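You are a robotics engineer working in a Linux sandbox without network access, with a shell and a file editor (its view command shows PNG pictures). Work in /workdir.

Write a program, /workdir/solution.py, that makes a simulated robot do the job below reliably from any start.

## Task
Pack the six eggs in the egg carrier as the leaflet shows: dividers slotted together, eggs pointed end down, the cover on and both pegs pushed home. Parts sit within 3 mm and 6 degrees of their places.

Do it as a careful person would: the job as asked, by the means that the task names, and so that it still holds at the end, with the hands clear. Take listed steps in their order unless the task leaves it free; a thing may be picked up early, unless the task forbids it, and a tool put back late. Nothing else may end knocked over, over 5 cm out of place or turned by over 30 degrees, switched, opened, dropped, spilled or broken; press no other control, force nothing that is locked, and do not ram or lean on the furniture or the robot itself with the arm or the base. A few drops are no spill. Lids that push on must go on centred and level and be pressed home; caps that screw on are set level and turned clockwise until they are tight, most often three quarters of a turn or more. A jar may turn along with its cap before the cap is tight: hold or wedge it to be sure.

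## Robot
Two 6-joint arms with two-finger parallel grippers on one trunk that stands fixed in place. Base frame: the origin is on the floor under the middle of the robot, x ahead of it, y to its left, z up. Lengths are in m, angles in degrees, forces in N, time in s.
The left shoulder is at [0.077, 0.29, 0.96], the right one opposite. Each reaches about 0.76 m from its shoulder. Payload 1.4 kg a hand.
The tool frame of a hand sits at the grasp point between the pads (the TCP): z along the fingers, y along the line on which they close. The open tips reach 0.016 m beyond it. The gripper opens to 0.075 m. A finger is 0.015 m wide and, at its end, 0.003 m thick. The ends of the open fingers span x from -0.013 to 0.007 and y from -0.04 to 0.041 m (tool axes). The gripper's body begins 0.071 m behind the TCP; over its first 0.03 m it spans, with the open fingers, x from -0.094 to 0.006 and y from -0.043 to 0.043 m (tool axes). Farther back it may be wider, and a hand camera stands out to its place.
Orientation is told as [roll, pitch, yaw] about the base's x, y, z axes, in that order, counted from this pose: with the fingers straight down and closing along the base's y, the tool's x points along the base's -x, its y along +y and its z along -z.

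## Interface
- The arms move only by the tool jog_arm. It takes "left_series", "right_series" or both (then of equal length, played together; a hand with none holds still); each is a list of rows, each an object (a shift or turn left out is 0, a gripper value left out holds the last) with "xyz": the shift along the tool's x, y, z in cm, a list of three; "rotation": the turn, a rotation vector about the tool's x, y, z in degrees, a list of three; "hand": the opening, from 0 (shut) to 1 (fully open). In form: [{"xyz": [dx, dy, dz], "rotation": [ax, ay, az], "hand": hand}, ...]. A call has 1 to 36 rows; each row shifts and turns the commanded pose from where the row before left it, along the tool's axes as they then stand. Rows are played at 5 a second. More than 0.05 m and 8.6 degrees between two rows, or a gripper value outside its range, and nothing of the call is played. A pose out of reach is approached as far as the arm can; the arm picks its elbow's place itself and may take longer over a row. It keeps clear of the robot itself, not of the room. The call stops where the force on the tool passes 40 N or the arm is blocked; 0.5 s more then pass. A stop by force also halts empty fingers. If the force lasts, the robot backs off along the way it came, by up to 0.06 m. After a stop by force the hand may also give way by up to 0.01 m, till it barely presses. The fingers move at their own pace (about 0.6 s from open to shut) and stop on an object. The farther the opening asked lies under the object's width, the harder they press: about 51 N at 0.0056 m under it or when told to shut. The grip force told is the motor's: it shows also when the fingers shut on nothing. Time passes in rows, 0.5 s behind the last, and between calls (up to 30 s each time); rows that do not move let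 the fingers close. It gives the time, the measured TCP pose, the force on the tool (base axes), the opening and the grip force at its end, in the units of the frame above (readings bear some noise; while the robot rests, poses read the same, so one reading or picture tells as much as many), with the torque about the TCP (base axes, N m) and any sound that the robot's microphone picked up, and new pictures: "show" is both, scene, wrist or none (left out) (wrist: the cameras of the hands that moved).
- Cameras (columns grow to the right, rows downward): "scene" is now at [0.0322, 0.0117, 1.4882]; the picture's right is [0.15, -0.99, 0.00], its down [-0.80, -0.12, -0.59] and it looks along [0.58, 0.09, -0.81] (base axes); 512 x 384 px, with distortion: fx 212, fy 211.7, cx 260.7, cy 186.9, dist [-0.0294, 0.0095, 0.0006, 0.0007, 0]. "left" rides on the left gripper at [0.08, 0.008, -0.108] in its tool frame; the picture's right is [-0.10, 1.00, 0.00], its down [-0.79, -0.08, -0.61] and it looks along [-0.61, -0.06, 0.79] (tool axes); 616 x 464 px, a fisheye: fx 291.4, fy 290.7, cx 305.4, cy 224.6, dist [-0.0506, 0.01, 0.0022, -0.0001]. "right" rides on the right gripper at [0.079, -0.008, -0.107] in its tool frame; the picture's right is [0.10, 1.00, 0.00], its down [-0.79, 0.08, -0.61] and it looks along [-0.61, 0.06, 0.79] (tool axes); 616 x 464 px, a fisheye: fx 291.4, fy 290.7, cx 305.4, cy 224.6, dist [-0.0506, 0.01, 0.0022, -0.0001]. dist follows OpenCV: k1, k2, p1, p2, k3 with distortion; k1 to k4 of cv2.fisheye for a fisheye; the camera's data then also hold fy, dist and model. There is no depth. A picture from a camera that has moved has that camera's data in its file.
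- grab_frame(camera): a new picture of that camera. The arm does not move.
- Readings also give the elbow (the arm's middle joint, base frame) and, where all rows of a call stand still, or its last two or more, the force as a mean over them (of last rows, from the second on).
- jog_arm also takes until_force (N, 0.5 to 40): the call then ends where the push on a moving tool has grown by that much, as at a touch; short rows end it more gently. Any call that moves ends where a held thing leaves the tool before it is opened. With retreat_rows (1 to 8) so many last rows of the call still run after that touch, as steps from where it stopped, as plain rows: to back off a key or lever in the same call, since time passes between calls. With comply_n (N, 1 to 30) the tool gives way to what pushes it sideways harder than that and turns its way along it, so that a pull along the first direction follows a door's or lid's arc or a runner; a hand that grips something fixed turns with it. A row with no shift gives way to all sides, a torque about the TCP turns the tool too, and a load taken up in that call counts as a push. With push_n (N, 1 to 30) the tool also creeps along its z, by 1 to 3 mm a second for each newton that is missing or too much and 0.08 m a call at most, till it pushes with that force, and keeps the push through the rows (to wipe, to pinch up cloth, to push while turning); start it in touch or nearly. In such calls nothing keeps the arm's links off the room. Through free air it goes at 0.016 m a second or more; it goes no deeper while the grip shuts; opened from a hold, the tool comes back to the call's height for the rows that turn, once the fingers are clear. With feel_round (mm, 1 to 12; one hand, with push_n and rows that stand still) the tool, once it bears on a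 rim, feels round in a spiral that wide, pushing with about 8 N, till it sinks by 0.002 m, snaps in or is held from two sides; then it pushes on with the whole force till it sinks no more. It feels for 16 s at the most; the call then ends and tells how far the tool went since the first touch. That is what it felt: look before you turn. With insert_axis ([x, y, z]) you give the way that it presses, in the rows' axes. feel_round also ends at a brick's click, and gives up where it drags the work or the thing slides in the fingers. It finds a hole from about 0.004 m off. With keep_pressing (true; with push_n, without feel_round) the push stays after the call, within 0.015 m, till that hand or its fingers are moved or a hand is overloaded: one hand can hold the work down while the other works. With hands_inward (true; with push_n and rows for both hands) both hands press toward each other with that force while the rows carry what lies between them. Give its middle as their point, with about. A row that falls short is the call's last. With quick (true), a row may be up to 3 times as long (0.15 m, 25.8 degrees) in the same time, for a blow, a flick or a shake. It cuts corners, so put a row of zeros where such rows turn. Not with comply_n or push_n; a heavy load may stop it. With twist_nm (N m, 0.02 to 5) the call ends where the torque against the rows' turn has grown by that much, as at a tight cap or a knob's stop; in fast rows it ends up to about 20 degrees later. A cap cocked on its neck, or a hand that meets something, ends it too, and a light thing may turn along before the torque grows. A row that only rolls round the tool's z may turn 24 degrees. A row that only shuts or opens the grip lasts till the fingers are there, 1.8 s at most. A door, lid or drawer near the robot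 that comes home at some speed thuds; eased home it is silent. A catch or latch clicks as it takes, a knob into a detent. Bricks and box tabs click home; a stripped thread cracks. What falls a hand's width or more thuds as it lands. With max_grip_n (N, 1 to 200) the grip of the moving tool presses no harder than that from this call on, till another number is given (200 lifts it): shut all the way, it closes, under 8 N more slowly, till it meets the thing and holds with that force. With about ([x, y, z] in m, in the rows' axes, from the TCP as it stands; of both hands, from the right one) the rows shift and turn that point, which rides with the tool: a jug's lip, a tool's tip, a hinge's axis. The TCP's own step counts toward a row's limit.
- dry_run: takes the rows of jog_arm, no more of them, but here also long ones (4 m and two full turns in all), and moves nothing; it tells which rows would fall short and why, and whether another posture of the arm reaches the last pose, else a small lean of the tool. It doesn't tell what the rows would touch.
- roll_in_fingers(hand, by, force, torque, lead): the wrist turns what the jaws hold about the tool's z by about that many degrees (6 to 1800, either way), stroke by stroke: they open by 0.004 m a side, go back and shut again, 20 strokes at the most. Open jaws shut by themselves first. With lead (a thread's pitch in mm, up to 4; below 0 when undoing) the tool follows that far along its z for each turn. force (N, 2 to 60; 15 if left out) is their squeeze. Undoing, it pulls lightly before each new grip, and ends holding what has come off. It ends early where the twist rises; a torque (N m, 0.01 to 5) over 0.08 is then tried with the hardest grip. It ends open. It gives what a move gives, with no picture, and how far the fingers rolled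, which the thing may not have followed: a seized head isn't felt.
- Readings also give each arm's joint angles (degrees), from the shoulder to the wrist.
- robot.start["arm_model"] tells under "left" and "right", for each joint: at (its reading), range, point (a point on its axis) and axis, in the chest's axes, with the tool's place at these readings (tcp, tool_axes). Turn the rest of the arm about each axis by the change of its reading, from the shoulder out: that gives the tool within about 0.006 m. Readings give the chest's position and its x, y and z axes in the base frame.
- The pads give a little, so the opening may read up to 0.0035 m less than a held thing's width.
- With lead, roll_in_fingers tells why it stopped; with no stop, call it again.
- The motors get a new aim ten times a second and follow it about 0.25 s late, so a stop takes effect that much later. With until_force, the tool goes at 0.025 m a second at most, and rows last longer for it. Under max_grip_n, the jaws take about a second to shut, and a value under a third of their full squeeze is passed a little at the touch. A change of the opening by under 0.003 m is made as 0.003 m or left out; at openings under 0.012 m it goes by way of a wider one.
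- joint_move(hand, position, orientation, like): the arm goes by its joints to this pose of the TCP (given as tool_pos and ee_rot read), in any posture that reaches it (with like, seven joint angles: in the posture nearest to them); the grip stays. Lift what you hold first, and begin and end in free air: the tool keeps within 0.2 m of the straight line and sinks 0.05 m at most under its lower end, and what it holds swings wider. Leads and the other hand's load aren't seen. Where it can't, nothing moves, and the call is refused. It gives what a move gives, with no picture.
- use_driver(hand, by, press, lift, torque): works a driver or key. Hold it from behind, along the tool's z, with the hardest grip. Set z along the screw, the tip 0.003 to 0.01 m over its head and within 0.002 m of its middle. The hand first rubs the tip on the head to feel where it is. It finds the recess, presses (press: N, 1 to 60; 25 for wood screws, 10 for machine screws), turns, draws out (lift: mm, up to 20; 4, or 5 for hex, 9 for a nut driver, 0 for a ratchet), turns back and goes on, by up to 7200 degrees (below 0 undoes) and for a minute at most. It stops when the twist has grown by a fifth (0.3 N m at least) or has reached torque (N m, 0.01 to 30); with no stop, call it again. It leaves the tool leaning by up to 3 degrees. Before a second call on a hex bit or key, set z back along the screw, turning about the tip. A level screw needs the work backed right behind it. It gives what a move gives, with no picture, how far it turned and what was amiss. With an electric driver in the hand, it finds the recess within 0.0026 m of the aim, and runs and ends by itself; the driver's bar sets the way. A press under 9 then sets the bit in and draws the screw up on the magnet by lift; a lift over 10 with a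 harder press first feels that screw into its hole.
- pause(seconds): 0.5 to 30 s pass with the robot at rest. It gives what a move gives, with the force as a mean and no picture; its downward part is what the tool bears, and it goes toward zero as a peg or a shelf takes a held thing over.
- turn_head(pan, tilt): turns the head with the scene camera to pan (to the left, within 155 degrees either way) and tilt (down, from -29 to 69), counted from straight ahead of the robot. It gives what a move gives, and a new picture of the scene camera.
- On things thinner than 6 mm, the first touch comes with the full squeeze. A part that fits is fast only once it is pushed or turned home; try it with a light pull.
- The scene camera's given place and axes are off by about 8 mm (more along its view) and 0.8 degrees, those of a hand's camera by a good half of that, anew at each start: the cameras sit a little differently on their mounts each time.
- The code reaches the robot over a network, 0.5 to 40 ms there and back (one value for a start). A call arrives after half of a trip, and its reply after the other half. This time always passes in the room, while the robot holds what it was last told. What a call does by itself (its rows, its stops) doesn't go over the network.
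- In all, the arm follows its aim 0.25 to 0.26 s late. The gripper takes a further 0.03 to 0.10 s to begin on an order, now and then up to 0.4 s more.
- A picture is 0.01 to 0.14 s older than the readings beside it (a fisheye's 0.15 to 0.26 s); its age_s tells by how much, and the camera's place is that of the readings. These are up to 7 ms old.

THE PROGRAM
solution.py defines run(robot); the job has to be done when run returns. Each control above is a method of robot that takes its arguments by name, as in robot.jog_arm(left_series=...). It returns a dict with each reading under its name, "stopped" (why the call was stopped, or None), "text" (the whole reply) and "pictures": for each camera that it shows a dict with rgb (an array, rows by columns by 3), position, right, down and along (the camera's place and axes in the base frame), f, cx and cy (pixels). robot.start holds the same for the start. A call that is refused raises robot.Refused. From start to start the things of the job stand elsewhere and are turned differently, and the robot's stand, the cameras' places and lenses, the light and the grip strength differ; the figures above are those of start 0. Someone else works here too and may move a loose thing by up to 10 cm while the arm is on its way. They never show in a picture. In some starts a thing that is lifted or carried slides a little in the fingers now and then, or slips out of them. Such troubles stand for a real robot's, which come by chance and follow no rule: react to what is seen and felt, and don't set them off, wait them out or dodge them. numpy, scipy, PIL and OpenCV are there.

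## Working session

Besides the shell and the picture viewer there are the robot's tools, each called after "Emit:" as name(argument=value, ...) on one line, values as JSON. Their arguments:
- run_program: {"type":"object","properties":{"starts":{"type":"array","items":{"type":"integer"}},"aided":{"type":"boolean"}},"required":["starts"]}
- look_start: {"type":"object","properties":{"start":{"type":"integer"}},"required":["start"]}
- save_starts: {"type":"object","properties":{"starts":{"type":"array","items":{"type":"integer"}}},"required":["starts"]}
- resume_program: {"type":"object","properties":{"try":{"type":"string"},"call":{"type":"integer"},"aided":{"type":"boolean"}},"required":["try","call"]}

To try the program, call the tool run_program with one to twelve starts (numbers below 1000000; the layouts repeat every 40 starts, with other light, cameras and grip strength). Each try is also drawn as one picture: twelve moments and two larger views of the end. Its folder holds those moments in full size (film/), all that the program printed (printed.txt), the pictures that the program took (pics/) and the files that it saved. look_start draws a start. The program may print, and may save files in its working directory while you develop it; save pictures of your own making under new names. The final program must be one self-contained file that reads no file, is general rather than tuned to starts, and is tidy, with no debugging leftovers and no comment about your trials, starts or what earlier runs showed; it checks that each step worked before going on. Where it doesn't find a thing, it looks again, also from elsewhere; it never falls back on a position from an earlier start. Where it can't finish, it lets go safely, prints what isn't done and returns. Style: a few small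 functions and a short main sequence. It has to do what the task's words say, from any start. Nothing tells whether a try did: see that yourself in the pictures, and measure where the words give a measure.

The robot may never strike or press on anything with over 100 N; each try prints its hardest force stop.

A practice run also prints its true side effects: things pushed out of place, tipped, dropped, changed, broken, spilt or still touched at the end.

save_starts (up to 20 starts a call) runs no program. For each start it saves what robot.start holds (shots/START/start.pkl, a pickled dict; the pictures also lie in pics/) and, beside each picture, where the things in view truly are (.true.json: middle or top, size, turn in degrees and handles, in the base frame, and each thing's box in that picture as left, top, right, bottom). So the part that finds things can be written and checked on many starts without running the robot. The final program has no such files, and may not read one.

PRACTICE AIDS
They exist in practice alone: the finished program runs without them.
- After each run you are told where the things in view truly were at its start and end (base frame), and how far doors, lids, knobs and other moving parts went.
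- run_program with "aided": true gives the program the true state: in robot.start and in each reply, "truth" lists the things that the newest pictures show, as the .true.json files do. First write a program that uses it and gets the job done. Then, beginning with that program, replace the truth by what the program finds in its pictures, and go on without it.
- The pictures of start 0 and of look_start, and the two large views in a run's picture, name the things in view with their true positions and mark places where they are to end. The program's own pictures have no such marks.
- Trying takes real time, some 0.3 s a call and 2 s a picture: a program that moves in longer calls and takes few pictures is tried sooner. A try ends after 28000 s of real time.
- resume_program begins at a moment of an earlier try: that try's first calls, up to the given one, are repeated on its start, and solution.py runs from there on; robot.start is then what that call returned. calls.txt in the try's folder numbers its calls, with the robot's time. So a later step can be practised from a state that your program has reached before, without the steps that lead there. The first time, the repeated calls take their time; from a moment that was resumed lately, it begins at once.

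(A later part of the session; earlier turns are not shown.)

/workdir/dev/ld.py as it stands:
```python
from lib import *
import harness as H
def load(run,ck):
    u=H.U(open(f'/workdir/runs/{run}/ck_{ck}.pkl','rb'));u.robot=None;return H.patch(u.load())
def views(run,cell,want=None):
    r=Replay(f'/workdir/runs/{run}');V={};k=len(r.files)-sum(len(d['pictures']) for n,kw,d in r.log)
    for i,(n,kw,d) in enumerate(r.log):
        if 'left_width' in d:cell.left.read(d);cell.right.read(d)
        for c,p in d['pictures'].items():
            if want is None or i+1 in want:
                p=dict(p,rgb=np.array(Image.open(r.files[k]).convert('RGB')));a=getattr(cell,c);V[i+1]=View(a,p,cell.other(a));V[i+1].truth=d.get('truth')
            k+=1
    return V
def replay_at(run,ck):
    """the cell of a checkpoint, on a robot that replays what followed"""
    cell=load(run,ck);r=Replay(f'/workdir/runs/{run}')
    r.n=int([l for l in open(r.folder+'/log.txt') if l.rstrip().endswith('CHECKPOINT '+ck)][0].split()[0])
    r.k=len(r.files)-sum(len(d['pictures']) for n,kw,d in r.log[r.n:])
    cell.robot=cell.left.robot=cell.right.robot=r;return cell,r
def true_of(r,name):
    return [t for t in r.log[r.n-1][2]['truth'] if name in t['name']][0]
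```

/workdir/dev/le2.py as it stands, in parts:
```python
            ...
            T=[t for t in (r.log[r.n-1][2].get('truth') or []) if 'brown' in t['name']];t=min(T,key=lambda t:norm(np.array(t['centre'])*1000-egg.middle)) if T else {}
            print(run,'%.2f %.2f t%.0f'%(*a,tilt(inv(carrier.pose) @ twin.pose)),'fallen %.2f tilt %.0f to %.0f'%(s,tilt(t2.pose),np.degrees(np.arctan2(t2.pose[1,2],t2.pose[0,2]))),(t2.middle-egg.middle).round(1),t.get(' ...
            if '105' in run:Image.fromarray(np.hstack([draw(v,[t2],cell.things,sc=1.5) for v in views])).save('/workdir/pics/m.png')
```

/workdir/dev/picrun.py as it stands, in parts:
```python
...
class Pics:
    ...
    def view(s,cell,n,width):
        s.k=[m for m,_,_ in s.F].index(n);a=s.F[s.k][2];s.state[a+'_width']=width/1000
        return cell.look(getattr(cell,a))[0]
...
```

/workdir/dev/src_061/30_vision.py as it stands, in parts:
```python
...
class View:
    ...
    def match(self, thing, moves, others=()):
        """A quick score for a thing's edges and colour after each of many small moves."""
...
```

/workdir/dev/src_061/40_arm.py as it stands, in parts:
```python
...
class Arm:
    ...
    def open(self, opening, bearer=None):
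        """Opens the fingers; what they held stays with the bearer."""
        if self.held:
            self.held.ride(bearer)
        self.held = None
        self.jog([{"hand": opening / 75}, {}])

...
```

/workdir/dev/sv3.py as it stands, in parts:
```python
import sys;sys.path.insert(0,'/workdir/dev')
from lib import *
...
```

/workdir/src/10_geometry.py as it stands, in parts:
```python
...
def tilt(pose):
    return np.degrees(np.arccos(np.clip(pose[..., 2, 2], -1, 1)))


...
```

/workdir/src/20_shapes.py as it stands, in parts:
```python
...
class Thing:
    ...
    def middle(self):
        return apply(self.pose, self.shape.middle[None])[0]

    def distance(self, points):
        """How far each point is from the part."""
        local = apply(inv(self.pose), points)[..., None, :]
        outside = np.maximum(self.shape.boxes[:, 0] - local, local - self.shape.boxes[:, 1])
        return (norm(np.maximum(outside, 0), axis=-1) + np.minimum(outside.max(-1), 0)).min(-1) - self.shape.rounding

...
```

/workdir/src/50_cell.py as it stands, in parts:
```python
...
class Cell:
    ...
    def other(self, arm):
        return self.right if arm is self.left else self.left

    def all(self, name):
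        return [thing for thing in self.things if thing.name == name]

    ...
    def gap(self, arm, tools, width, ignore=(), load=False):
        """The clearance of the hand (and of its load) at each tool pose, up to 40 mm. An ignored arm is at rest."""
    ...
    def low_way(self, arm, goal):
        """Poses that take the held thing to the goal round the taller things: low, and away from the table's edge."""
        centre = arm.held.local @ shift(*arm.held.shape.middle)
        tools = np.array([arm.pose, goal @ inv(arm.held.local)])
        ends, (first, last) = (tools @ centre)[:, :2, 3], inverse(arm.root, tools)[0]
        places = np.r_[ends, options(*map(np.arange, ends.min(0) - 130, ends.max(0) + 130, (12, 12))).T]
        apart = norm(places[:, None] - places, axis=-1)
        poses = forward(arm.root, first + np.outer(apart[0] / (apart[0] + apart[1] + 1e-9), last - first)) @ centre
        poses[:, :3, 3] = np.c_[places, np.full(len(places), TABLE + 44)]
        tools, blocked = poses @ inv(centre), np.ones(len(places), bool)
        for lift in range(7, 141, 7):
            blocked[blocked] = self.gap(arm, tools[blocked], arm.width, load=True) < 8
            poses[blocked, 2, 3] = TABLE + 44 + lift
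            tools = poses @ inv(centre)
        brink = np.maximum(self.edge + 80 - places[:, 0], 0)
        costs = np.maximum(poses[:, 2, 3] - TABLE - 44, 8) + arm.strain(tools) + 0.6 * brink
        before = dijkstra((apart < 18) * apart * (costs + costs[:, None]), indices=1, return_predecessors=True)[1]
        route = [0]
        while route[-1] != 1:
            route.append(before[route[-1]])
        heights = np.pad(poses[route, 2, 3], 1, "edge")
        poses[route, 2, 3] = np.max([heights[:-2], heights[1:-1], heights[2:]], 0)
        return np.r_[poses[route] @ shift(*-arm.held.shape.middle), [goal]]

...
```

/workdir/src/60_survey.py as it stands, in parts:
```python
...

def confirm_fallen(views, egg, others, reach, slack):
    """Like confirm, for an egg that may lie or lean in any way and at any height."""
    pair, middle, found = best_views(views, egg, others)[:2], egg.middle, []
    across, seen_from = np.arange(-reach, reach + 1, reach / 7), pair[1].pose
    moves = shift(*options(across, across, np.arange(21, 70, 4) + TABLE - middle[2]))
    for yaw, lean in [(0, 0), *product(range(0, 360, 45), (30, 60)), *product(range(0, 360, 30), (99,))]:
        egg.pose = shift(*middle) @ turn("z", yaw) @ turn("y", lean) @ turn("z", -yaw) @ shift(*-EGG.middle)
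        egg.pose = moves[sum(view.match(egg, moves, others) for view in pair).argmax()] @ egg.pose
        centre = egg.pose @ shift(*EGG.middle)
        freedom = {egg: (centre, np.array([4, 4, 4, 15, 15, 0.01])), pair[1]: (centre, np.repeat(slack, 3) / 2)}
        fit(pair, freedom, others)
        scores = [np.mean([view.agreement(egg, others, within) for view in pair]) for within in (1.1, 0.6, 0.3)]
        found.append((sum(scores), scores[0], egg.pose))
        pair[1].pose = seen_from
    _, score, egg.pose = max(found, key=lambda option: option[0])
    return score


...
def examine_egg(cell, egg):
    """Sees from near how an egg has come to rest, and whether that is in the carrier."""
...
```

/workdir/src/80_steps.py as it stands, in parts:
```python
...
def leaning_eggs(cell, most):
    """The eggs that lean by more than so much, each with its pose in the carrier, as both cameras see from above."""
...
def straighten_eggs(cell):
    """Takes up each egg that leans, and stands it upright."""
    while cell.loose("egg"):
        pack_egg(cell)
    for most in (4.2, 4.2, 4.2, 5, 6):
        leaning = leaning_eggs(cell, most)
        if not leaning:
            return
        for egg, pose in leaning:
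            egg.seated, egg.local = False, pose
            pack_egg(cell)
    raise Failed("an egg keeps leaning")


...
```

View /workdir/pics/m.png

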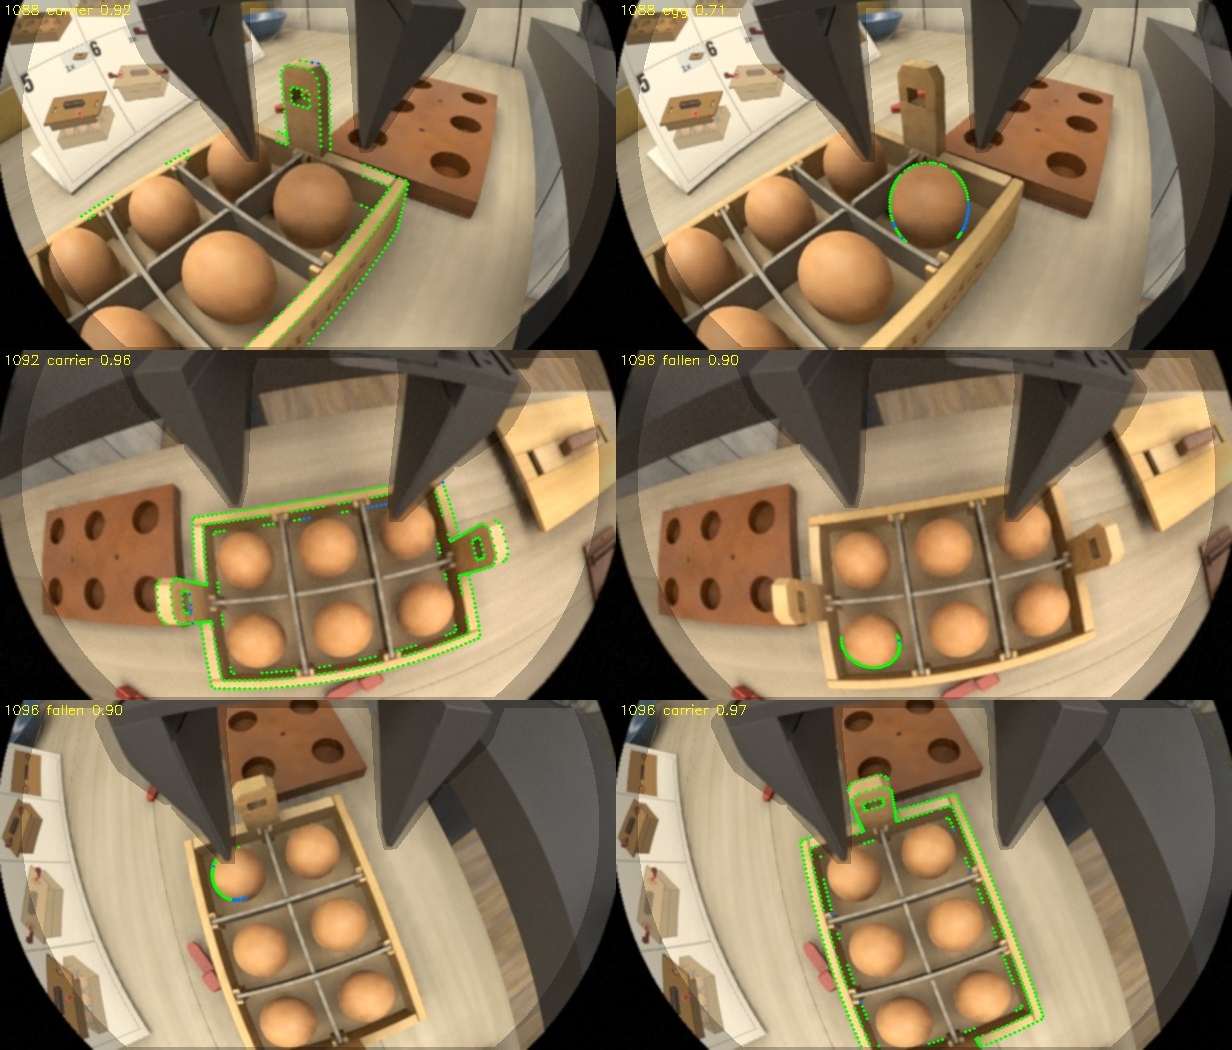

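```bash
cd /workdir; python3 - <<'E'
import pickle,numpy as np
st,log=pickle.load(open('/workdir/runs/063_start139/rec.pkl','rb'));prev=None
for i in list(range(462,476))+list(range(704,722))+list(range(800,812)):
    n,k,d=log[i]
    if 'left_tool_pos' not in d:continue
    side='left' if 'left_series' in k else 'right'
    p=np.array(d[side+'_tool_pos'])*1000
    E=[t for t in d.get('truth') or [] if 'brown' in t['name']];e=min(E,key=lambda t:np.linalg.norm(np.array(t['centre'])*1000-p))
    T=[t for t in d.get('truth') or [] if 'peg' in t['name'] and t['centre'][1]>-.05]
    print(i+1,side,p.round(),np.round(d[side+'_ee_rot']),'egg',(np.array(e['centre'])*1000).round(),'peg',T and (np.array(T[0]['centre'])*1000).round(),T and T[0]['yaw'],np.round(d[side+'_joint angles']))
E
sed -n 17,19p runs/063_start139/log.txt; grep -n "FAILED" -B8 -A6 runs/063_start139/log.txt | sed -n 1,40p
```

```text
463 left [342. -59. 828.] [ -0. -21. -64.] egg [344. -60. 813.] peg [439.   4. 750.] 105.0 [ 51.  38.   0.  89.  33.  86. -11.]
464 left [353. -58. 820.] [ -0. -21. -63.] egg [355. -58. 805.] peg [439.   4. 750.] 105.0 [ 50.  40.   0.  88.  32.  85. -12.]
465 left [367. -59. 807.] [ -0. -21. -62.] egg [370. -59. 791.] peg [439.   4. 750.] 105.0 [ 49.  43.   0.  86.  31.  85. -13.]
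466 left [379. -48. 801.] [ -0. -21. -62.] egg [382. -48. 787.] peg [439.   4. 750.] 105.0 [ 47.  43.   0.  86.  30.  84. -14.]
467 left [390. -35. 800.] [ -0. -21. -60.] egg [393. -35. 785.] peg [439.   4. 750.] 105.0 [ 45.  43.   0.  87.  30.  84. -15.]
468 left [400. -24. 792.] [ -0. -21. -60.] egg [403. -24. 778.] peg [439.   4. 750.] 105.0 [ 43.  44.   0.  87.  29.  84. -16.]
469 left [411.  -9. 792.] [ -0. -20. -59.] egg [413. -10. 778.] peg [439.   4. 750.] 105.0 [ 41.  44.   0.  87.  30.  83. -17.]
470 left [424.   2. 797.] [ -1. -21. -58.] egg [426.   1. 783.] peg [441.   5. 750.] 104.0 [ 38.  44.   0.  86.  31.  82. -19.]
471 left [436.  12. 799.] [ -0. -21. -58.] egg [438.  12. 786.] peg [448.  13. 750.] 99.0 [ 36.  44.   0.  85.  31.  82. -20.]
472 left [450.  25. 803.] [ -0. -21. -57.] egg [453.  24. 791.] peg [449.  13. 750.] 99.0 [ 34.  44.   0.  84.  32.  82. -21.]
473 left [451.  32. 801.] [ -0. -22. -56.] egg [453.  30. 788.] peg [449.  13. 750.] 99.0 [ 33.  44.   0.  86.  30.  81. -22.]
474 left [446.  40. 801.] [ -0. -22. -56.] egg [449.  38. 788.] peg [448.  14. 750.] 99.0 [ 33.  42.   0.  89.  29.  81. -22.]
475 left [434.  52. 797.] [ -1. -20. -56.] egg [437.  51. 784.] peg [448.  14. 750.] 99.0 [ 32.  41.   0.  92.  29.  81. -22.]
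476 left [432.  62. 796.] [ -1. -20. -55.] egg [434.  61. 783.] peg [448.  14. 750.] 99.0 [ 31.  39.   0.  95.  28.  81. -22.]
705 left [403.  -6. 796.] [  0. -17.  -2.] egg [403.  -2. 781.] peg [448.  14. 750.] 99.0 [ 42.  46.   0.  83.  39. 101.  39.]
706 left [413.   4. 800.] [  0. -17.   2.] egg [413.   8. 785.] peg [448.  14. 750.] 99.0 [ 41.  46.   0.  82.  40. 102.  41.]
707 left [426.   4. 804.] [  0. -18.   3.] egg [427.   7. 789.] peg [448.  14. 750.] 99.0 [ 40.  47.   0.  78.  42. 102.  41.]
708 left [437.   6. 802.] [  0. -18.   3.] egg [437.   9. 787.] peg [448.  14. 750.] 99.0 [ 39.  49.   0.  75.  43. 102.  41.]
709 left [450.  15. 801.] [  0. -17.   6.] egg [450.  18. 787.] peg [449.  17. 750.] 98.0 [ 37.  50.   0.  72.  44. 102.  41.]
710 left [452.  23. 802.] [ -0. -18.   8.] egg [452.  26. 787.] peg [450.  23. 750.] 100.0 [ 36.  49.   0.  75.  42. 102.  43.]
711 left [452.  38. 801.] [  0. -18.  11.] egg [452.  41. 787.] peg [451.  38. 750.] 103.0 [ 35.  48.   0.  78.  42. 103.  44.]
712 left [439.  53. 801.] [  1. -18.  14.] egg [438.  56. 787.] peg [437.  53. 750.] 106.0 [ 34.  44.   0.  85.  40. 104.  47.]
713 left [440.  58. 801.] [ -1. -19.  17.] egg [440.  60. 787.] peg [438.  57. 750.] 108.0 [ 34.  42.   0.  88.  37. 104.  49.]
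714 left [442.  69. 800.] [ -1. -19.  20.] egg [442.  71. 787.] peg [440.  68. 750.] 110.0 [ 32.  41.   0.  90.  36. 104.  50.]
715 left [435.  92. 789.] [  1. -19.  22.] egg [434.  95. 776.] peg [432. 106. 750.] 105.0 [ 30.  41.   0.  93.  36. 106.  52.]
716 left [434. 102. 789.] [  1. -19.  24.] egg [433. 105. 776.] peg [430. 114. 750.] 107.0 [ 30.  40.   0.  95.  35. 106.  52.]
717 left [433. 115. 789.] [  2. -19.  26.] egg [432. 118. 776.] peg [429. 126. 750.] 109.0 [ 28.  39.   0.  96.  35. 106.  53.]
718 left [432. 129. 789.] [  2. -19.  28.] egg [431. 132. 776.] peg [426. 140. 750.] 110.0 [ 27.  38.   0.  98.  34. 107.  53.]
719 left [432. 134. 807.] [  2. -19.  28.] egg [430. 136. 794.] peg [426. 140. 750.] 110.0 [ 26.  35.   0.  98.  36. 107.  53.]
720 left [436. 136. 830.] [  1. -20.  29.] egg [434. 138. 817.] peg [426. 140. 750.] 110.0 [ 26.  32.   0.  97.  40. 107.  53.]
721 left [427. 138. 830.] [  1. -20.  32.] egg [426. 142. 817.] peg [426. 140. 750.] 110.0 [ 26.  31.   0. 100.  39. 108.  56.]
722 left [415. 135. 836.] [ -0. -21.  34.] egg [414. 139. 823.] peg [426. 140. 750.] 110.0 [ 27.  28.   0. 103.  39. 108.  60.]
801 right [305. -38. 814.] [ -2. -21.  93.] egg [315. -53. 788.] peg [426. 140. 750.] 110.0 [ 45.  22.   0. 118.  24.  76. -45.]
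802 right [296. -24. 814.] [ -2. -21.  89.] egg [308. -40. 788.] peg [426. 140. 750.] 110.0 [ 48.  22.   0. 118.  22.  78. -39.]
803 right [281.  -8. 815.] [ -1. -22.  86.] egg [294. -26. 788.] peg [426. 140. 750.] 110.0 [ 52.  22.   0. 118.  21.  79. -32.]
804 right [268.   4. 815.] [ -1. -21.  82.] egg [283. -16. 788.] peg [426. 140. 750.] 110.0 [ 55.  22.   0. 118.  20.  82. -26.]
805 right [254.  17. 815.] [ -1. -21.  79.] egg [271.  -4. 788.] peg [426. 140. 750.] 110.0 [ 58.  23.   0. 117.  20.  84. -20.]
806 right [242.  29. 816.] [ -1. -22.  76.] egg [260.   7. 788.] peg [426. 140. 750.] 110.0 [ 61.  23.   0. 116.  19.  86. -14.]
807 right [220.  37. 814.] [  1. -21.  74.] egg [238.  16. 787.] peg [426. 140. 750.] 110.0 [ 64.  23.   0. 116.  20.  86. -10.]
808 right [219.  38. 814.] [  1. -21.  74.] egg [237.  17. 786.] peg [426. 140. 750.] 110.0 [ 64.  24.   0. 116.  20.  85. -10.]
809 right [217.  42. 811.] [  2. -21.  74.] egg [235.  21. 782.] peg [426. 140. 750.] 110.0 [ 64.  24.   0. 116.  20.  85.  -9.]
810 right [217.  42. 811.] [  2. -21.  74.] egg [235.  21. 782.] peg [426. 140. 750.] 110.0 [ 64.  24.   0. 116.  20.  85.  -9.]
811 right [217.  42. 811.] [  2. -21.  74.] egg [235.  21. 782.] peg [426. 140. 750.] 110.0 [ 64.  24.   0. 116.  20.  85.  -9.]
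812 right [217.  42. 811.] [  2. -21.  74.] egg [235.  21. 782.] peg [426. 140. 750.] 110.0 [ 64.  24.   0. 116.  20.  85.  -9.]
  39  dec[0.0 0.0 0.0] car[362.5 173.5 740.0] cov[269.2 470.7 740.0] tra[283.8 -100.3 740.0] rac[462.1 493.0 740.0] div[412.1 493.2 748.0] div[462.1 493.0 748.0] div[512.1 492.8 748.0] egg[246.3 -26.2 744.2] egg[247.7 -177.8 743.0] egg[321.7 -26.6 743.6] egg[321.2 -101.6 744.7] egg[246.8 -101.6 744.2] egg[323.8 -177.8 742.2] peg[439.8 6.7 737.5] peg[439.2 -69.9 739.5]
  39  CHECKPOINT 1
  39  ##### bringing the carrier near
272- 787    see r egg 0.81 moved [-0.5 0.7 -0.1 -0.0 0.1 0.0]
273- 789    slide r 2 calls way [-1.0 0.5 0.3] err [-0.0 -0.3 -0.1 0.2 0.2 -0.3] lead [-1.8 0.1 -2.6]
274- 791    see r egg 0.67 moved [-0.4 -0.3 0.4 -0.0 0.1 -0.0]
275- 793  shut r 41.9
276- 796  slide r 3 calls way [0.0 0.0 18.0] err [-0.5 -0.4 0.2 -0.1 0.2 0.1] lead [0.9 1.2 2.3]
277- 796  PUT
278- 807  RECOVER
279- 808    shut r 41.9
280: 810    FAILED in slide : the right arm was stopped: it can go no farther
281- 810  RECOVER
282- 811    shut r 41.9
283- 818    slide r 6 calls way [-0.7 -5.2 39.3] err [-0.1 1.2 -0.1 -0.2 0.2 -0.1] lead [4.7 7.3 8.7]
284- 818  PUT
285- 834    carry r 16 calls err [0.7 0.1 -5.2 -0.3 -0.0 -0.1] lo [-1.9 -1.5 -5.2] hi [1.4 1.6 2.0]
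286- 836      see r carrier 0.88 moved [-3.5 2.8 0.0 0.8 0.3 -0.3]
--
371-1090    travel r [291.4 146.1 884.4] q [ 74.  53.  53.  70. -12.  87.]
372-1092    see r carrier 0.96 moved [-1.0 5.9 0.9 0.8 -0.5 0.5]
373-1093    travel r [260.0 -320.0 990.0] q [ -6. -20. 116.  69.  -0.   3.]
374-1094    travel l [313.6 98.9 888.3] q [-51.  28.  96.  65.  13. -50.]
375-1096    see l carrier 0.97 moved [0.1 -3.1 0.5 -0.6 0.3 -0.7]
376-1096    FALLEN 0.90 [366.6 68.9 761.6] tilt 140 to -105 true [0.366, 0.077, 0.774] 2 -157.0
377-1096  LEANING [np.float64(141.1)]
378-1096  TURN_EGG 140
379:1096  FAILED in turn_egg : the egg or its place is out of reach
380-1096  RECOVER
381-1096  TURN_EGG 140
382:1096  FAILED in turn_egg : the egg or its place is out of reach
383-1096  RECOVER
384-1096  TURN_EGG 140
385:1096  FAILED in turn_egg : the egg or its place is out of reach
386-1096  RECOVER
387-1096  TURN_EGG 140
388:1096  FAILED in turn_egg : the egg or its place is out of reach
389-1096  RECOVER
390-1096  TURN_EGG 140
391:1096  FAILED in turn_egg : the egg or its place is out of reach
392-1096  RECOVER
393-1096  TURN_EGG 140
394:1096  FAILED in turn_egg : the egg or its place is out of reach
```

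```bash
cd /workdir; for r in 062_start173 062_start197 063_start145 063_start150 063_start153; do echo == $r; grep -n "FAILED in inspect" -B7 -A9 runs/$r/log.txt | cut -c1-140; done
```

```text
== 062_start173
309- 906    slide r 9 calls way [1.5 1.2 -9.7] err [0.6 0.8 0.6 0.1 -0.1 -0.1] lead [-1.2 -4.0 -1.6]
310- 908      see r carrier 0.83 moved [0.2 0.1 -0.5 -0.0 -0.1 -0.1]
311- 908    => egg [-61.2 -31.5 6.7] ypr [-67.5 0.0 0.1] grip [11.8 0.1 39.6] F [1.4 0.8 0.6]
312- 917  slide r 7 calls way [0.0 0.0 45.0] err [-0.3 0.1 0.3 -0.1 -0.1 -0.3] lead [0.3 0.2 4.0]
313- 917  APPROVE egg
314- 919      see r carrier 0.85 moved [-1.3 0.6 0.2 -0.1 0.1 0.2]
315- 919      see r egg 0.24 moved [0.9 -0.9 -0.6 -0.0 -0.0 0.0]
316: 919    FAILED in inspect : the egg is not where it was
317- 920    travel r [365.1 39.5 903.0] q [ 52.  33.  80.  49. -20. -45.]
318- 922      see r carrier 0.89 moved [-0.1 -0.1 0.6 0.1 -0.1 -0.0]
319- 922      see r egg 0.86 moved [1.0 -1.3 -0.8 -0.0 -0.0 0.0]
320- 922    => egg [-61.7 -31.6 6.4] ypr [-67.4 0.3 -0.2] F [0.6 -0.7 -0.7]
321- 922  CHECKPOINT 10
322- 922  ##### egg 6 of 6
323- 922  APPROACH egg
324- 923    travel r [460.1 -231.0 833.0] q [ 10.  26. 107.  25.  -1.  -1.]
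325- 925    see r egg 0.87 moved [0.4 2.4 -0.5 -0.1 0.1 -0.4]
== 062_start197
313- 943    slide r 8 calls way [0.9 -0.1 -10.9] err [0.3 0.3 0.4 -0.0 -0.0 0.1] lead [-1.2 -0.4 -0.7]
314- 945      see r carrier 0.79 moved [-0.4 -0.3 -0.2 0.1 0.1 0.0]
315- 945    => egg [61.4 31.6 6.6] ypr [112.6 -0.0 -0.2] grip [10.9 0.2 40.0] F [-1.7 -1.1 -0.2]
316- 954  slide r 7 calls way [0.0 0.0 45.0] err [-0.6 0.3 0.3 0.1 -0.1 0.1] lead [0.6 2.2 4.1]
317- 954  APPROVE egg
318- 956      see r carrier 0.81 moved [0.5 1.3 0.0 -0.2 0.1 0.0]
319- 956      see r egg 0.20 moved [1.2 -0.0 -0.1 0.0 -0.0 -0.0]
320: 956    FAILED in inspect : the egg is not where it was
321- 957    travel r [366.5 35.2 901.3] q [ 52.  30.  84.  44. -18. -45.]
322- 959      see r carrier 0.93 moved [1.1 0.8 -0.7 -0.1 -0.2 0.0]
323- 959      see r egg 0.88 moved [1.1 -1.2 -0.5 -0.0 -0.0 0.0]
324- 959    => egg [61.9 32.2 5.9] ypr [112.7 -0.1 -0.1] F [1.2 2.0 1.0]
325- 959  CHECKPOINT 10
326- 959  ##### egg 6 of 6
327- 959  APPROACH egg
328- 960    travel r [460.9 -231.2 833.3] q [ 10.  24. 109.  21.   3.   6.]
329- 962    see r egg 0.84 moved [-2.8 0.9 0.4 -0.1 -0.5 -0.7]
== 063_start145
280- 852    slide r 9 calls way [-0.5 1.0 -11.4] err [0.9 -0.4 -0.1 0.2 0.0 -0.2] lead [-0.5 -1.5 -2.1]
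281- 854      see r carrier 0.79 moved [0.3 -0.4 -0.2 0.0 0.0 -0.1]
282- 854    => egg [61.5 31.7 6.4] ypr [127.4 -0.1 0.0] grip [11.3 0.1 38.9] F [-1.8 0.5 0.0]
283- 863  slide r 7 calls way [0.0 0.0 45.0] err [-0.2 0.4 -0.0 -0.1 0.1 0.1] lead [1.7 1.6 4.3]
284- 863  APPROVE egg
285- 865      see r carrier 0.80 moved [-0.5 1.2 -0.2 -0.0 0.1 0.2]
286- 865      see r egg 0.30 moved [0.7 -0.5 -0.3 -0.0 -0.0 0.0]
287: 865    FAILED in inspect : the egg is not where it was
288- 866    travel r [343.5 -53.1 909.9] q [ 42.  19.  98.  49. -12. -41.]
289- 868      see r carrier 0.92 moved [1.3 0.0 -0.4 0.0 -0.0 0.1]
290- 868      see r egg 0.88 moved [1.3 -1.2 -0.4 -0.0 -0.0 -0.0]
291- 868    => egg [61.8 32.4 6.0] ypr [127.5 -0.2 0.1] F [-0.1 -0.7 -1.7]
292- 868  CHECKPOINT 9
293- 868  ##### egg 5 of 6
294- 868  APPROACH egg
295- 869    travel r [295.8 -314.7 831.5] q [  2.   0. 139.  36. -21. -82.]
296- 871    see r egg 0.87 moved [-4.0 -0.7 2.7 -0.5 -0.5 -0.8]
== 063_start150
312- 962    slide r 10 calls way [-1.4 1.0 -12.0] err [0.6 1.6 0.2 0.1 -0.1 0.0] lead [-3.3 -3.2 -2.3]
313- 964      see r carrier 0.81 moved [-0.2 -0.3 -0.3 0.0 -0.0 -0.1]
314- 964    => egg [-60.5 -32.4 6.1] ypr [-30.0 -0.1 -0.0] grip [10.2 0.1 40.9] F [0.5 0.9 -0.3]
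315- 973  slide r 7 calls way [0.0 0.0 45.0] err [-0.2 0.0 -0.4 -0.0 -0.0 0.0] lead [0.4 2.3 3.4]
316- 973  APPROVE egg
317- 975      see r carrier 0.87 moved [0.0 0.6 0.7 -0.0 -0.0 0.2]
318- 975      see r egg 0.29 moved [-0.3 -0.2 -0.3 -0.0 -0.0 -0.0]
319: 975    FAILED in inspect : the egg is not where it was
320- 976    travel r [340.0 -15.7 909.6] q [ 46.  21.  94.  49.  -9. -44.]
321- 978      see r carrier 0.77 moved [-0.0 -0.9 0.5 -0.0 0.1 0.0]
322- 978      see r egg 0.92 moved [0.1 -1.8 -0.5 -0.1 -0.0 -0.0]
323- 978    => egg [-61.6 -32.5 4.9] ypr [-29.9 -0.4 0.0] F [0.5 -1.0 0.0]
324- 978  CHECKPOINT 10
325- 978  ##### egg 6 of 6
326- 978  APPROACH egg
327- 979    travel r [571.0 -368.7 826.5] q [-9. 47. 73. 35.  2. -2.]
328- 981    see r egg 0.92 moved [-0.9 1.7 -2.5 0.1 0.0 -0.4]
== 063_start153
201- 544    slide l 6 calls way [-0.0 -0.3 -11.7] err [0.5 -0.2 -0.1 -0.1 -0.1 0.2] lead [-1.5 2.0 0.4]
202- 546      see l carrier 0.85 moved [0.0 0.1 -0.6 0.0 -0.0 0.1]
203- 546    => egg [-61.6 31.7 6.5] ypr [127.6 0.0 -0.1] grip [12.3 0.0 40.7] F [-0.1 -0.4 -0.6]
204- 555  slide l 7 calls way [0.0 0.0 45.0] err [0.3 0.1 0.2 -0.1 -0.2 0.0] lead [-0.2 0.9 3.7]
205- 555  APPROVE egg
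206- 557      see l carrier 0.89 moved [-0.8 -0.6 0.4 0.0 0.2 -0.2]
207- 557      see l egg 0.24 moved [-0.1 0.9 -0.2 0.0 -0.0 0.0]
208: 557    FAILED in inspect : the egg is not where it was
209- 558    travel l [362.0 149.4 875.9] q [-26.  14. 113.  39. -11. -43.]
210- 560      see l carrier 0.90 moved [-0.7 -0.8 0.5 0.0 0.1 -0.1]
211- 560      see l egg 0.81 moved [-0.5 0.8 -0.5 -0.0 -0.0 -0.0]
212- 560    => egg [-61.1 31.6 5.4] ypr [127.5 0.1 -0.2] F [-0.5 0.9 0.1]
213- 560  CHECKPOINT 6
214- 560  ##### egg 2 of 6
215- 560  APPROACH egg
216- 561    travel l [361.2 -65.0 834.2] q [-52.  41.  83.  34.   3.   4.]
217- 563    see l egg 0.63 moved [2.0 -3.0 5.2 -0.7 -0.1 -0.6]
```

```bash
cd /workdir; sed -n 196,240p src/20_shapes.py; python3 - <<'E'
import sys
sys.path.insert(0,'/workdir/dev'); from sub import *
f='src/50_cell.py'
sub(f,"""            blocked[blocked] = self.gap(arm, tools[blocked], arm.width, load=True) < 8
""","""            by_peg = np.min([peg.distance(poses[blocked, :3, 3]) for peg in self.all("peg")], 0) < 42
            blocked[blocked] = by_peg | (self.gap(arm, tools[blocked], arm.width, load=True) < 8)
""")
sub(f,"brink = np.maximum(self.edge + 80 - places[:, 0], 0)","brink = np.maximum(max(self.edge, 210) + 80 - places[:, 0], 0)")
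f='src/60_survey.py'
sub(f,'''def confirm_fallen(views, egg, others, reach, slack):
    """Like confirm, for an egg that may lie or lean in any way and at any height."""
''','''def has_room(egg, middles, others):
    """Whether an egg's middle can be at each of these places without the egg being sunk in something else."""
    return np.min([other.distance(middles) for other in others if other is not egg.original], 0) > 8


def confirm_fallen(views, egg, others, reach, slack):
    """Like confirm, for an egg that may lie or lean in any way and at any height."""
''')
sub(f,"""    for yaw, lean in [(0, 0), *product""","""    room = has_room(egg, middle + moves[:, :3, 3], others)
    for yaw, lean in [(0, 0), *product""")
sub(f,"egg.pose = moves[sum(view.match(egg, moves, others) for view in pair).argmax()] @ egg.pose","egg.pose = moves[(room * sum(view.match(egg, moves, others) for view in pair)).argmax()] @ egg.pose")
sub(f,"""        found.append((sum(scores), scores[0], egg.pose))
""","""        scores *= has_room(egg, egg.middle[None], others).astype(float)
        found.append((sum(scores), scores[0], egg.pose))
""")
f='src/80_steps.py'
sub(f,"""            egg.seated, egg.local = False, pose
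""","""            egg.seated, egg.local = False, pose
            if tilt(pose) > 20:
                examine_egg(cell, egg)
""")
E
ls dev/*.py | tr '\n' ' '; grep -l "FALLEN" runs/0[56]*/log.txt | tr '\n' ' '; grep -A30 "standing the eggs" runs/05[6-9]*/log.txt runs/06*/log.txt | grep FALLEN | cut -c1-170
```

```text
class Thing:
    """A part. It stands on the table, or moves with its bearer: a hand or another part."""

    def __init__(self, name, shape, pose, bearer=None):
        self.name, self.shape, self.bearer, self.local = name, shape, bearer, pose
        self.original, self.seated, self.origin = self, False, None

    @property
    def pose(self):
        return self.local if self.bearer is None else self.bearer.pose @ self.local

    @pose.setter
    def pose(self, pose):
        self.local = pose if self.bearer is None else inv(self.bearer.pose) @ pose

    def ride(self, bearer):
        pose, self.bearer = self.pose, bearer
        self.pose = pose

    def copy(self, move=np.eye(4)):
        """A stand-in to try out another pose with."""
        twin = Thing(self.name, self.shape, move @ self.pose)
        twin.original = self.original
        return twin

    @property
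    def middle(self):
        return apply(self.pose, self.shape.middle[None])[0]

    def distance(self, points):
        """How far each point is from the part."""
        local = apply(inv(self.pose), points)[..., None, :]
        outside = np.maximum(self.shape.boxes[:, 0] - local, local - self.shape.boxes[:, 1])
        return (norm(np.maximum(outside, 0), axis=-1) + np.minimum(outside.max(-1), 0)).min(-1) - self.shape.rounding

    def hides(self, points, eye):
        """Which points cannot be seen from the eye for this part."""
        local, eye = apply(inv(self.pose), points)[:, None], apply(inv(self.pose), eye[None])
        grow = 0.95 * self.shape.rounding - 0.2
        near = (self.shape.boxes[:, 0] - grow - local) / (eye - local + 1e-9)
        far = (self.shape.boxes[:, 1] + grow - local) / (eye - local + 1e-9)
        enter, leave = np.minimum(near, far).max(2), np.maximum(near, far).min(2)
        return ((enter < leave) & (leave > 0) & (enter < 1)).any(1)
dev/a1.py dev/a2.py dev/a3.py dev/a4.py dev/a5.py dev/an1.py dev/an2.py dev/an3.py dev/an4.py dev/an5.py dev/an6.py dev/an7.py dev/an8.py dev/an9.py dev/b1.py dev/ba.py dev/ba2.py dev/ba3.py dev/ba4.py dev/ba5.py dev/ba6.py dev/c1.py dev/c2.py dev/c3.py dev/c4.py dev/c5.py dev/col.py dev/col_hyst.py dev/col_survey.py dev/cv.py dev/dbg.py dev/deck.py dev/dgr.py dev/dv.py dev/e1.py dev/eg.py dev/ev.py dev/ex.py dev/far.py dev/fin.py dev/g1.py dev/g2.py dev/g3.py dev/g4.py dev/h1.py dev/harness.py dev/held.py dev/j1.py dev/job.py dev/job_div.py dev/job_fall.py dev/job_full.py dev/job_grip.py dev/job_main.py dev/job_rake.py dev/job_reach.py dev/k1.py dev/k2.py dev/kin.py dev/lapse.py dev/last.py dev/lay.py dev/ld.py dev/le.py dev/le2.py dev/lib.py dev/meas1.py dev/meas2.py dev/meas3.py dev/meas4.py dev/meas5.py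 dev/meas6.py dev/mont.py dev/mv.py dev/oor.py dev/p1.py dev/p2.py dev/pegz.py dev/pg.py dev/pg2.py dev/picrun.py dev/plot.py dev/r1.py dev/r2.py dev/rd.py dev/rec.py dev/rect.py dev/rel.py dev/s1.py dev/s2.py dev/s3.py dev/s4.py dev/shadow.py dev/slides.py dev/slips.py dev/solution_054.py dev/sub.py dev/sv.py dev/sv2.py dev/sv3.py dev/sysid.py dev/sysid2.py dev/t1.py dev/t2.py dev/t3.py dev/t4.py dev/t5.py dev/t6.py dev/t7.py dev/t8.py dev/t9.py dev/tr.py dev/truth.py dev/unused.py dev/vis.py dev/w1.py dev/ways.py runs/051_start73/log.txt runs/051_start78/log.txt runs/053_start78/log.txt runs/056_start103/log.txt runs/057_start105/log.txt runs/059_start105/log.txt runs/060_start121/log.txt runs/061_start131/log.txt runs/061_start135/log.txt runs/061_start157/log.txt runs/062_start171/log.txt runs/062_start173/log.txt runs/062_start180/log.txt runs/062_start181/log.txt runs/063_start139/log.txt runs/063_start142/log.txt runs/063_start153/log.txt runs/057_start105/log.txt-   7    FALLEN 0.84 [368.6 -62.6 776.5] tilt 88 to 57 true [0.369, -0.064, 0.776] 94 138.0
runs/057_start105/log.txt- 104    FALLEN 0.94 [297.4 -175.2 773.9] tilt 81 to 134 true [0.298, -0.176, 0.775] 86 -132.0
runs/060_start121/log.txt-1067    FALLEN 0.78 [368.8 76.9 778.3] tilt 3 to 109 true [0.371, 0.075, 0.774] 0 -168.0
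runs/060_start121/log.txt-1067    FALLEN 0.82 [369.2 138.8 777.0] tilt 2 to -129 true [0.37, 0.137, 0.774] 0 -78.0
runs/061_start157/log.txt-1114    FALLEN 0.77 [368.7 36.2 779.4] tilt 3 to 142 true [0.37, 0.034, 0.774] 2 -66.0
runs/062_start173/log.txt-1029    FALLEN 0.79 [343.5 30.3 777.7] tilt 3 to -5 true [0.347, 0.032, 0.774] 1 -143.0
runs/063_start139/log.txt-1096    FALLEN 0.90 [366.6 68.9 761.6] tilt 140 to -105 true [0.366, 0.077, 0.774] 2 -157.0
runs/063_start142/log.txt-1066    FALLEN 0.81 [306.8 178.1 773.3] tilt 3 to 86 true [0.307, 0.178, 0.774] 0 -124.0
```

```bash
cd /workdir; python3 - <<'E'
import sys
sys.path.insert(0,'/workdir/dev'); from sub import *
f='src/60_survey.py'
sub(f,"""        scores *= has_room(egg, egg.middle[None], others).astype(float)
        found.append((sum(scores), scores[0], egg.pose))
""","""        possible = has_room(egg, egg.middle[None], others)[0]
        found.append((possible * sum(scores), possible * scores[0], egg.pose))
""")
E
cat dev/le2.py | head -30; cat > dev/le3.py <<'E'
from ld import *
import lib as L
real=L.confirm_fallen
def cf(views,egg,*a):
    s=real(views,egg,*a);print('   fallen %.2f'%s,egg.middle.round(),round(float(tilt(egg.pose))));return s
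L.confirm_fallen=cf
for run in sys.argv[1:]:
    cell,r=replay_at(run,'11');cell.setbacks=0
    try:res=L.leaning_eggs(cell,0)
    except Exception as e:print(run,'ERR',repr(e));continue
    T=[t for t in r.log[r.n-1][2]['truth'] if 'brown' in t['name']]
    print(run,[(round(float(tilt(p)),1),min(T,key=lambda t:norm(np.array(t['centre'])*1000-e.middle))['tilt']) for e,p in res])
E
python3 dev/le3.py 063_start139 060_start121 061_start157 062_start173 063_start142 056_start105
```

```text
import sys,glob,time;sys.path.insert(0,'/workdir/dev')
from ld import *
import lib
for run in sys.argv[1:]:
    cell,r=replay_at(run,'11')
    carrier,views=cell.carrier,[]
    for arm, turned in ((cell.right, 60), (cell.left, -60)):
        cell.park(cell.other(arm))
        cell.watch(arm, carrier.middle, bearing(arm, carrier.middle) + turned, 90, 210)
        view, before = *cell.look(arm), carrier.pose
        see(cell, view, carrier, 16)
        fit([view], {carrier: (carrier.pose, CARRIER_DOUBT)}, cell.things)
        for earlier in views:
            earlier.pose = carrier.pose @ inv(before) @ earlier.pose
        views.append(view)
    out=[]
    for egg in cell.all("egg"):
        twin = egg.copy()
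        for _ in range(2):
            fit(views, {twin: (egg.pose @ shift(z=EGG_PIVOT), np.array([0.1, 0.1, 0.1, 8, 8, 0.01]))}, cell.things)
        a=[v.agreement(twin,cell.things) for v in views]
        if max(a)<0.84:
            t2=egg.copy();t0=time.time();s=confirm_fallen(views,t2,cell.things,7,(1,0.1))
            T=[t for t in (r.log[r.n-1][2].get('truth') or []) if 'brown' in t['name']];t=min(T,key=lambda t:norm(np.array(t['centre'])*1000-egg.middle)) if T else {}
            print(run,'%.2f %.2f t%.0f'%(*a,tilt(inv(carrier.pose) @ twin.pose)),'fallen %.2f tilt %.0f to %.0f'%(s,tilt(t2.pose),np.degrees(np.arctan2(t2.pose[1,2],t2.pose[0,2]))),(t2.middle-egg.middle).round(1),t.get('tilt'),t.get('yaw'),'%.0fs'%(time.time()-t0),flush=True)
            if '105' in run:Image.fromarray(np.hstack([draw(v,[t2],cell.things,sc=1.5) for v in views])).save('/workdir/pics/m.png')
   fallen 0.74 [363.  77. 780.] 1
063_start139 [(1.4, 1), (3.2, 2), (1.7, 1), (0.5, 0), (1.0, 1), (0.1, 0)]
   fallen 0.78 [369.  77. 778.] 3
   fallen 0.82 [369. 139. 777.] 2
060_start121 [(0.3, 0), (1.6, 0), (2.0, 2), (0.7, 0), (0.3, 0), (1.9, 0)]
   fallen 0.80 [369.  36. 778.] 3
061_start157 [(1.1, 0), (0.8, 0), (0.7, 0), (1.2, 0), (1.4, 2), (0.6, 0)]
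   fallen 0.80 [343.  30. 778.] 5
062_start173 [(1.3, 0), (0.4, 0), (0.8, 1), (2.5, 4), (0.9, 1), (0.9, 1)]
   fallen 0.80 [307. 178. 774.] 5
063_start142 [(1.5, 0), (1.7, 1), (4.4, 6), (0.3, 1), (0.7, 0), (0.9, 2)]
   fallen 0.88 [368. -63. 777.] 88
056_start105 [(87.4, 94), (1.2, 1), (0.9, 0), (1.2, 1), (1.7, 2), (0.9, 1)]
```

```bash
cd /workdir; R=$(cd runs; for d in 06[0-3]_* 056_*; do [ -f $d/ck_12.pkl ] && echo $d; done); echo $R | tr ' ' '\n' | xargs -P2 -n 10 python3 dev/le3.py > /tmp/le3.txt 2>&1; python3 - <<'E'
import re,numpy as np
P=[]
for l in open('/tmp/le3.txt'):
    if 'ERR' in l:print(l.strip()[:100])
    elif '[(' in l:P+=eval(l[l.index('['):])
P=np.array(P);print(len(P))
for t in range(0,12):
    m=P[P[:,1]==t,0]
    if len(m):print(t,len(m),np.sort(m)[[0,len(m)//2,-1]] if len(m)>14 else np.sort(m),(m>3.5).sum(),(m>4.2).sum())
E
```

```text
336
0 133 [0.  0.7 1.9] 0 0
1 105 [0.1 1.  2.3] 0 0
2 55 [0.2 1.6 2.7] 0 0
3 26 [1.7 2.3 3. ] 0 0
4 9 [2.5 2.8 3.  3.  3.  3.2 3.3 3.6 3.9] 2 0
5 3 [4.3 4.7 5.3] 3 3
6 1 [4.4] 1 1
7 2 [6.1 7.1] 2 2
8 2 [6.  7.2] 2 2
```

```bash
cd /workdir; sed -i 's/for most in (4.2, 4.2, 4.2, 5, 6):/for most in (3.6, 4, 4.4, 5, 6):/' src/80_steps.py; grep -n "for most" src/80_steps.py; time python3 dev/ways.py 063_start139 063_start142 063_start147 063_start152 062_start181 063_start148
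```

```text
223:    for most in (3.6, 4, 4.4, 5, 6):
0 41 15 | 1 22 18 | 2 34 7 | 3 23 13 | 4 24 8 | 5 23 8 | 
0 36 11 | 1 27 13 | 2 34 7 | 3 26 13 | 4 26 7 | 5 26 9 | 
0 38 14 | 1 31 13 | 2 35 8 | 3 18 7 | 4 29 13 | 5 24 12 | 
0 38 17 | 1 22 19 | 2 38 8 | 3 23 13 | 4 24 8 | 5 24 11 | 
0 25 8 | 1 33 13 | 2 28 8 | 3 28 8 | 4 49 13 | Traceback (most recent call last):
  File "/workdir/dev/ways.py", line 13, in <module>
    egg,(c,arm,grasp,seat)=next_egg(cell,cup)
                           ~~~~~~~~^^^^^^^^^^
  File "<string>", line 1631, in next_egg
  File "<string>", line 1615, in turn_egg
  File "<string>", line 1593, in take_egg
  File "<string>", line 1321, in take
  File "<string>", line 1286, in approach
  File "<string>", line 974, in park
  File "<string>", line 945, in travel
  File "<string>", line 770, in play
  File "<string>", line 751, in jog
AttributeError: 'NoneType' object has no attribute 'jog_arm'

real	4m33.942s
user	5m57.181s
sys	0m3.860s
```

View /workdir/pics/m.png

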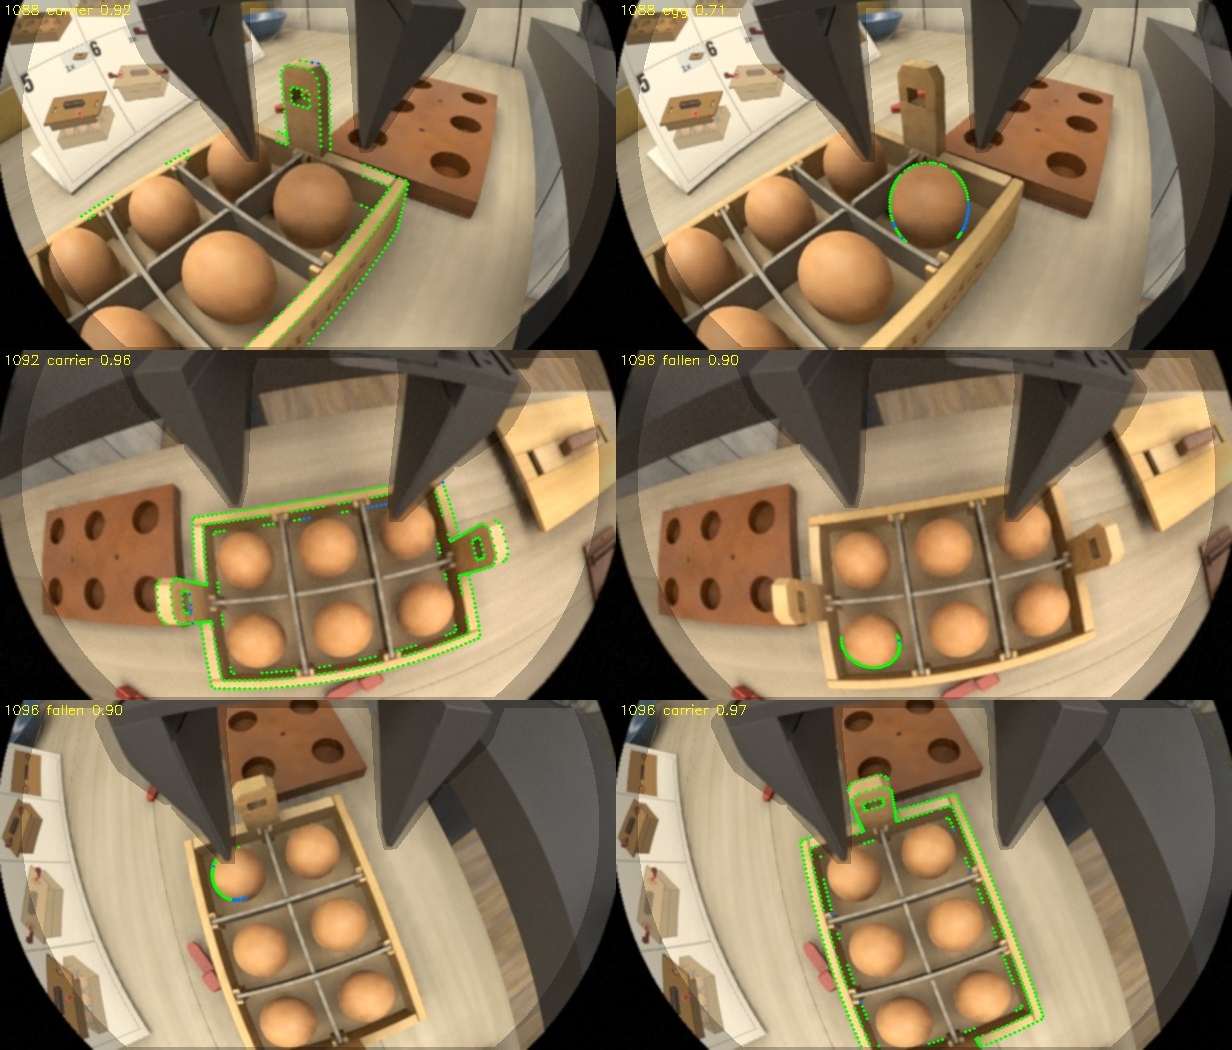

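```bash
cd /workdir; python3 dev/ways.py 063_start139 063_start142 063_start147 063_start152
```

```text
0 41 15 | 1 22 18 | 2 34 7 | 3 23 13 | 4 24 8 | 5 23 8 | 
0 36 11 | 1 27 13 | 2 34 7 | 3 26 13 | 4 26 7 | 5 26 9 | 
0 38 14 | 1 31 13 | 2 35 8 | 3 18 7 | 4 29 13 | 5 24 12 | 
0 38 17 | 1 22 19 | 2 38 8 | 3 23 13 | 4 24 8 | 5 24 11 | 
```

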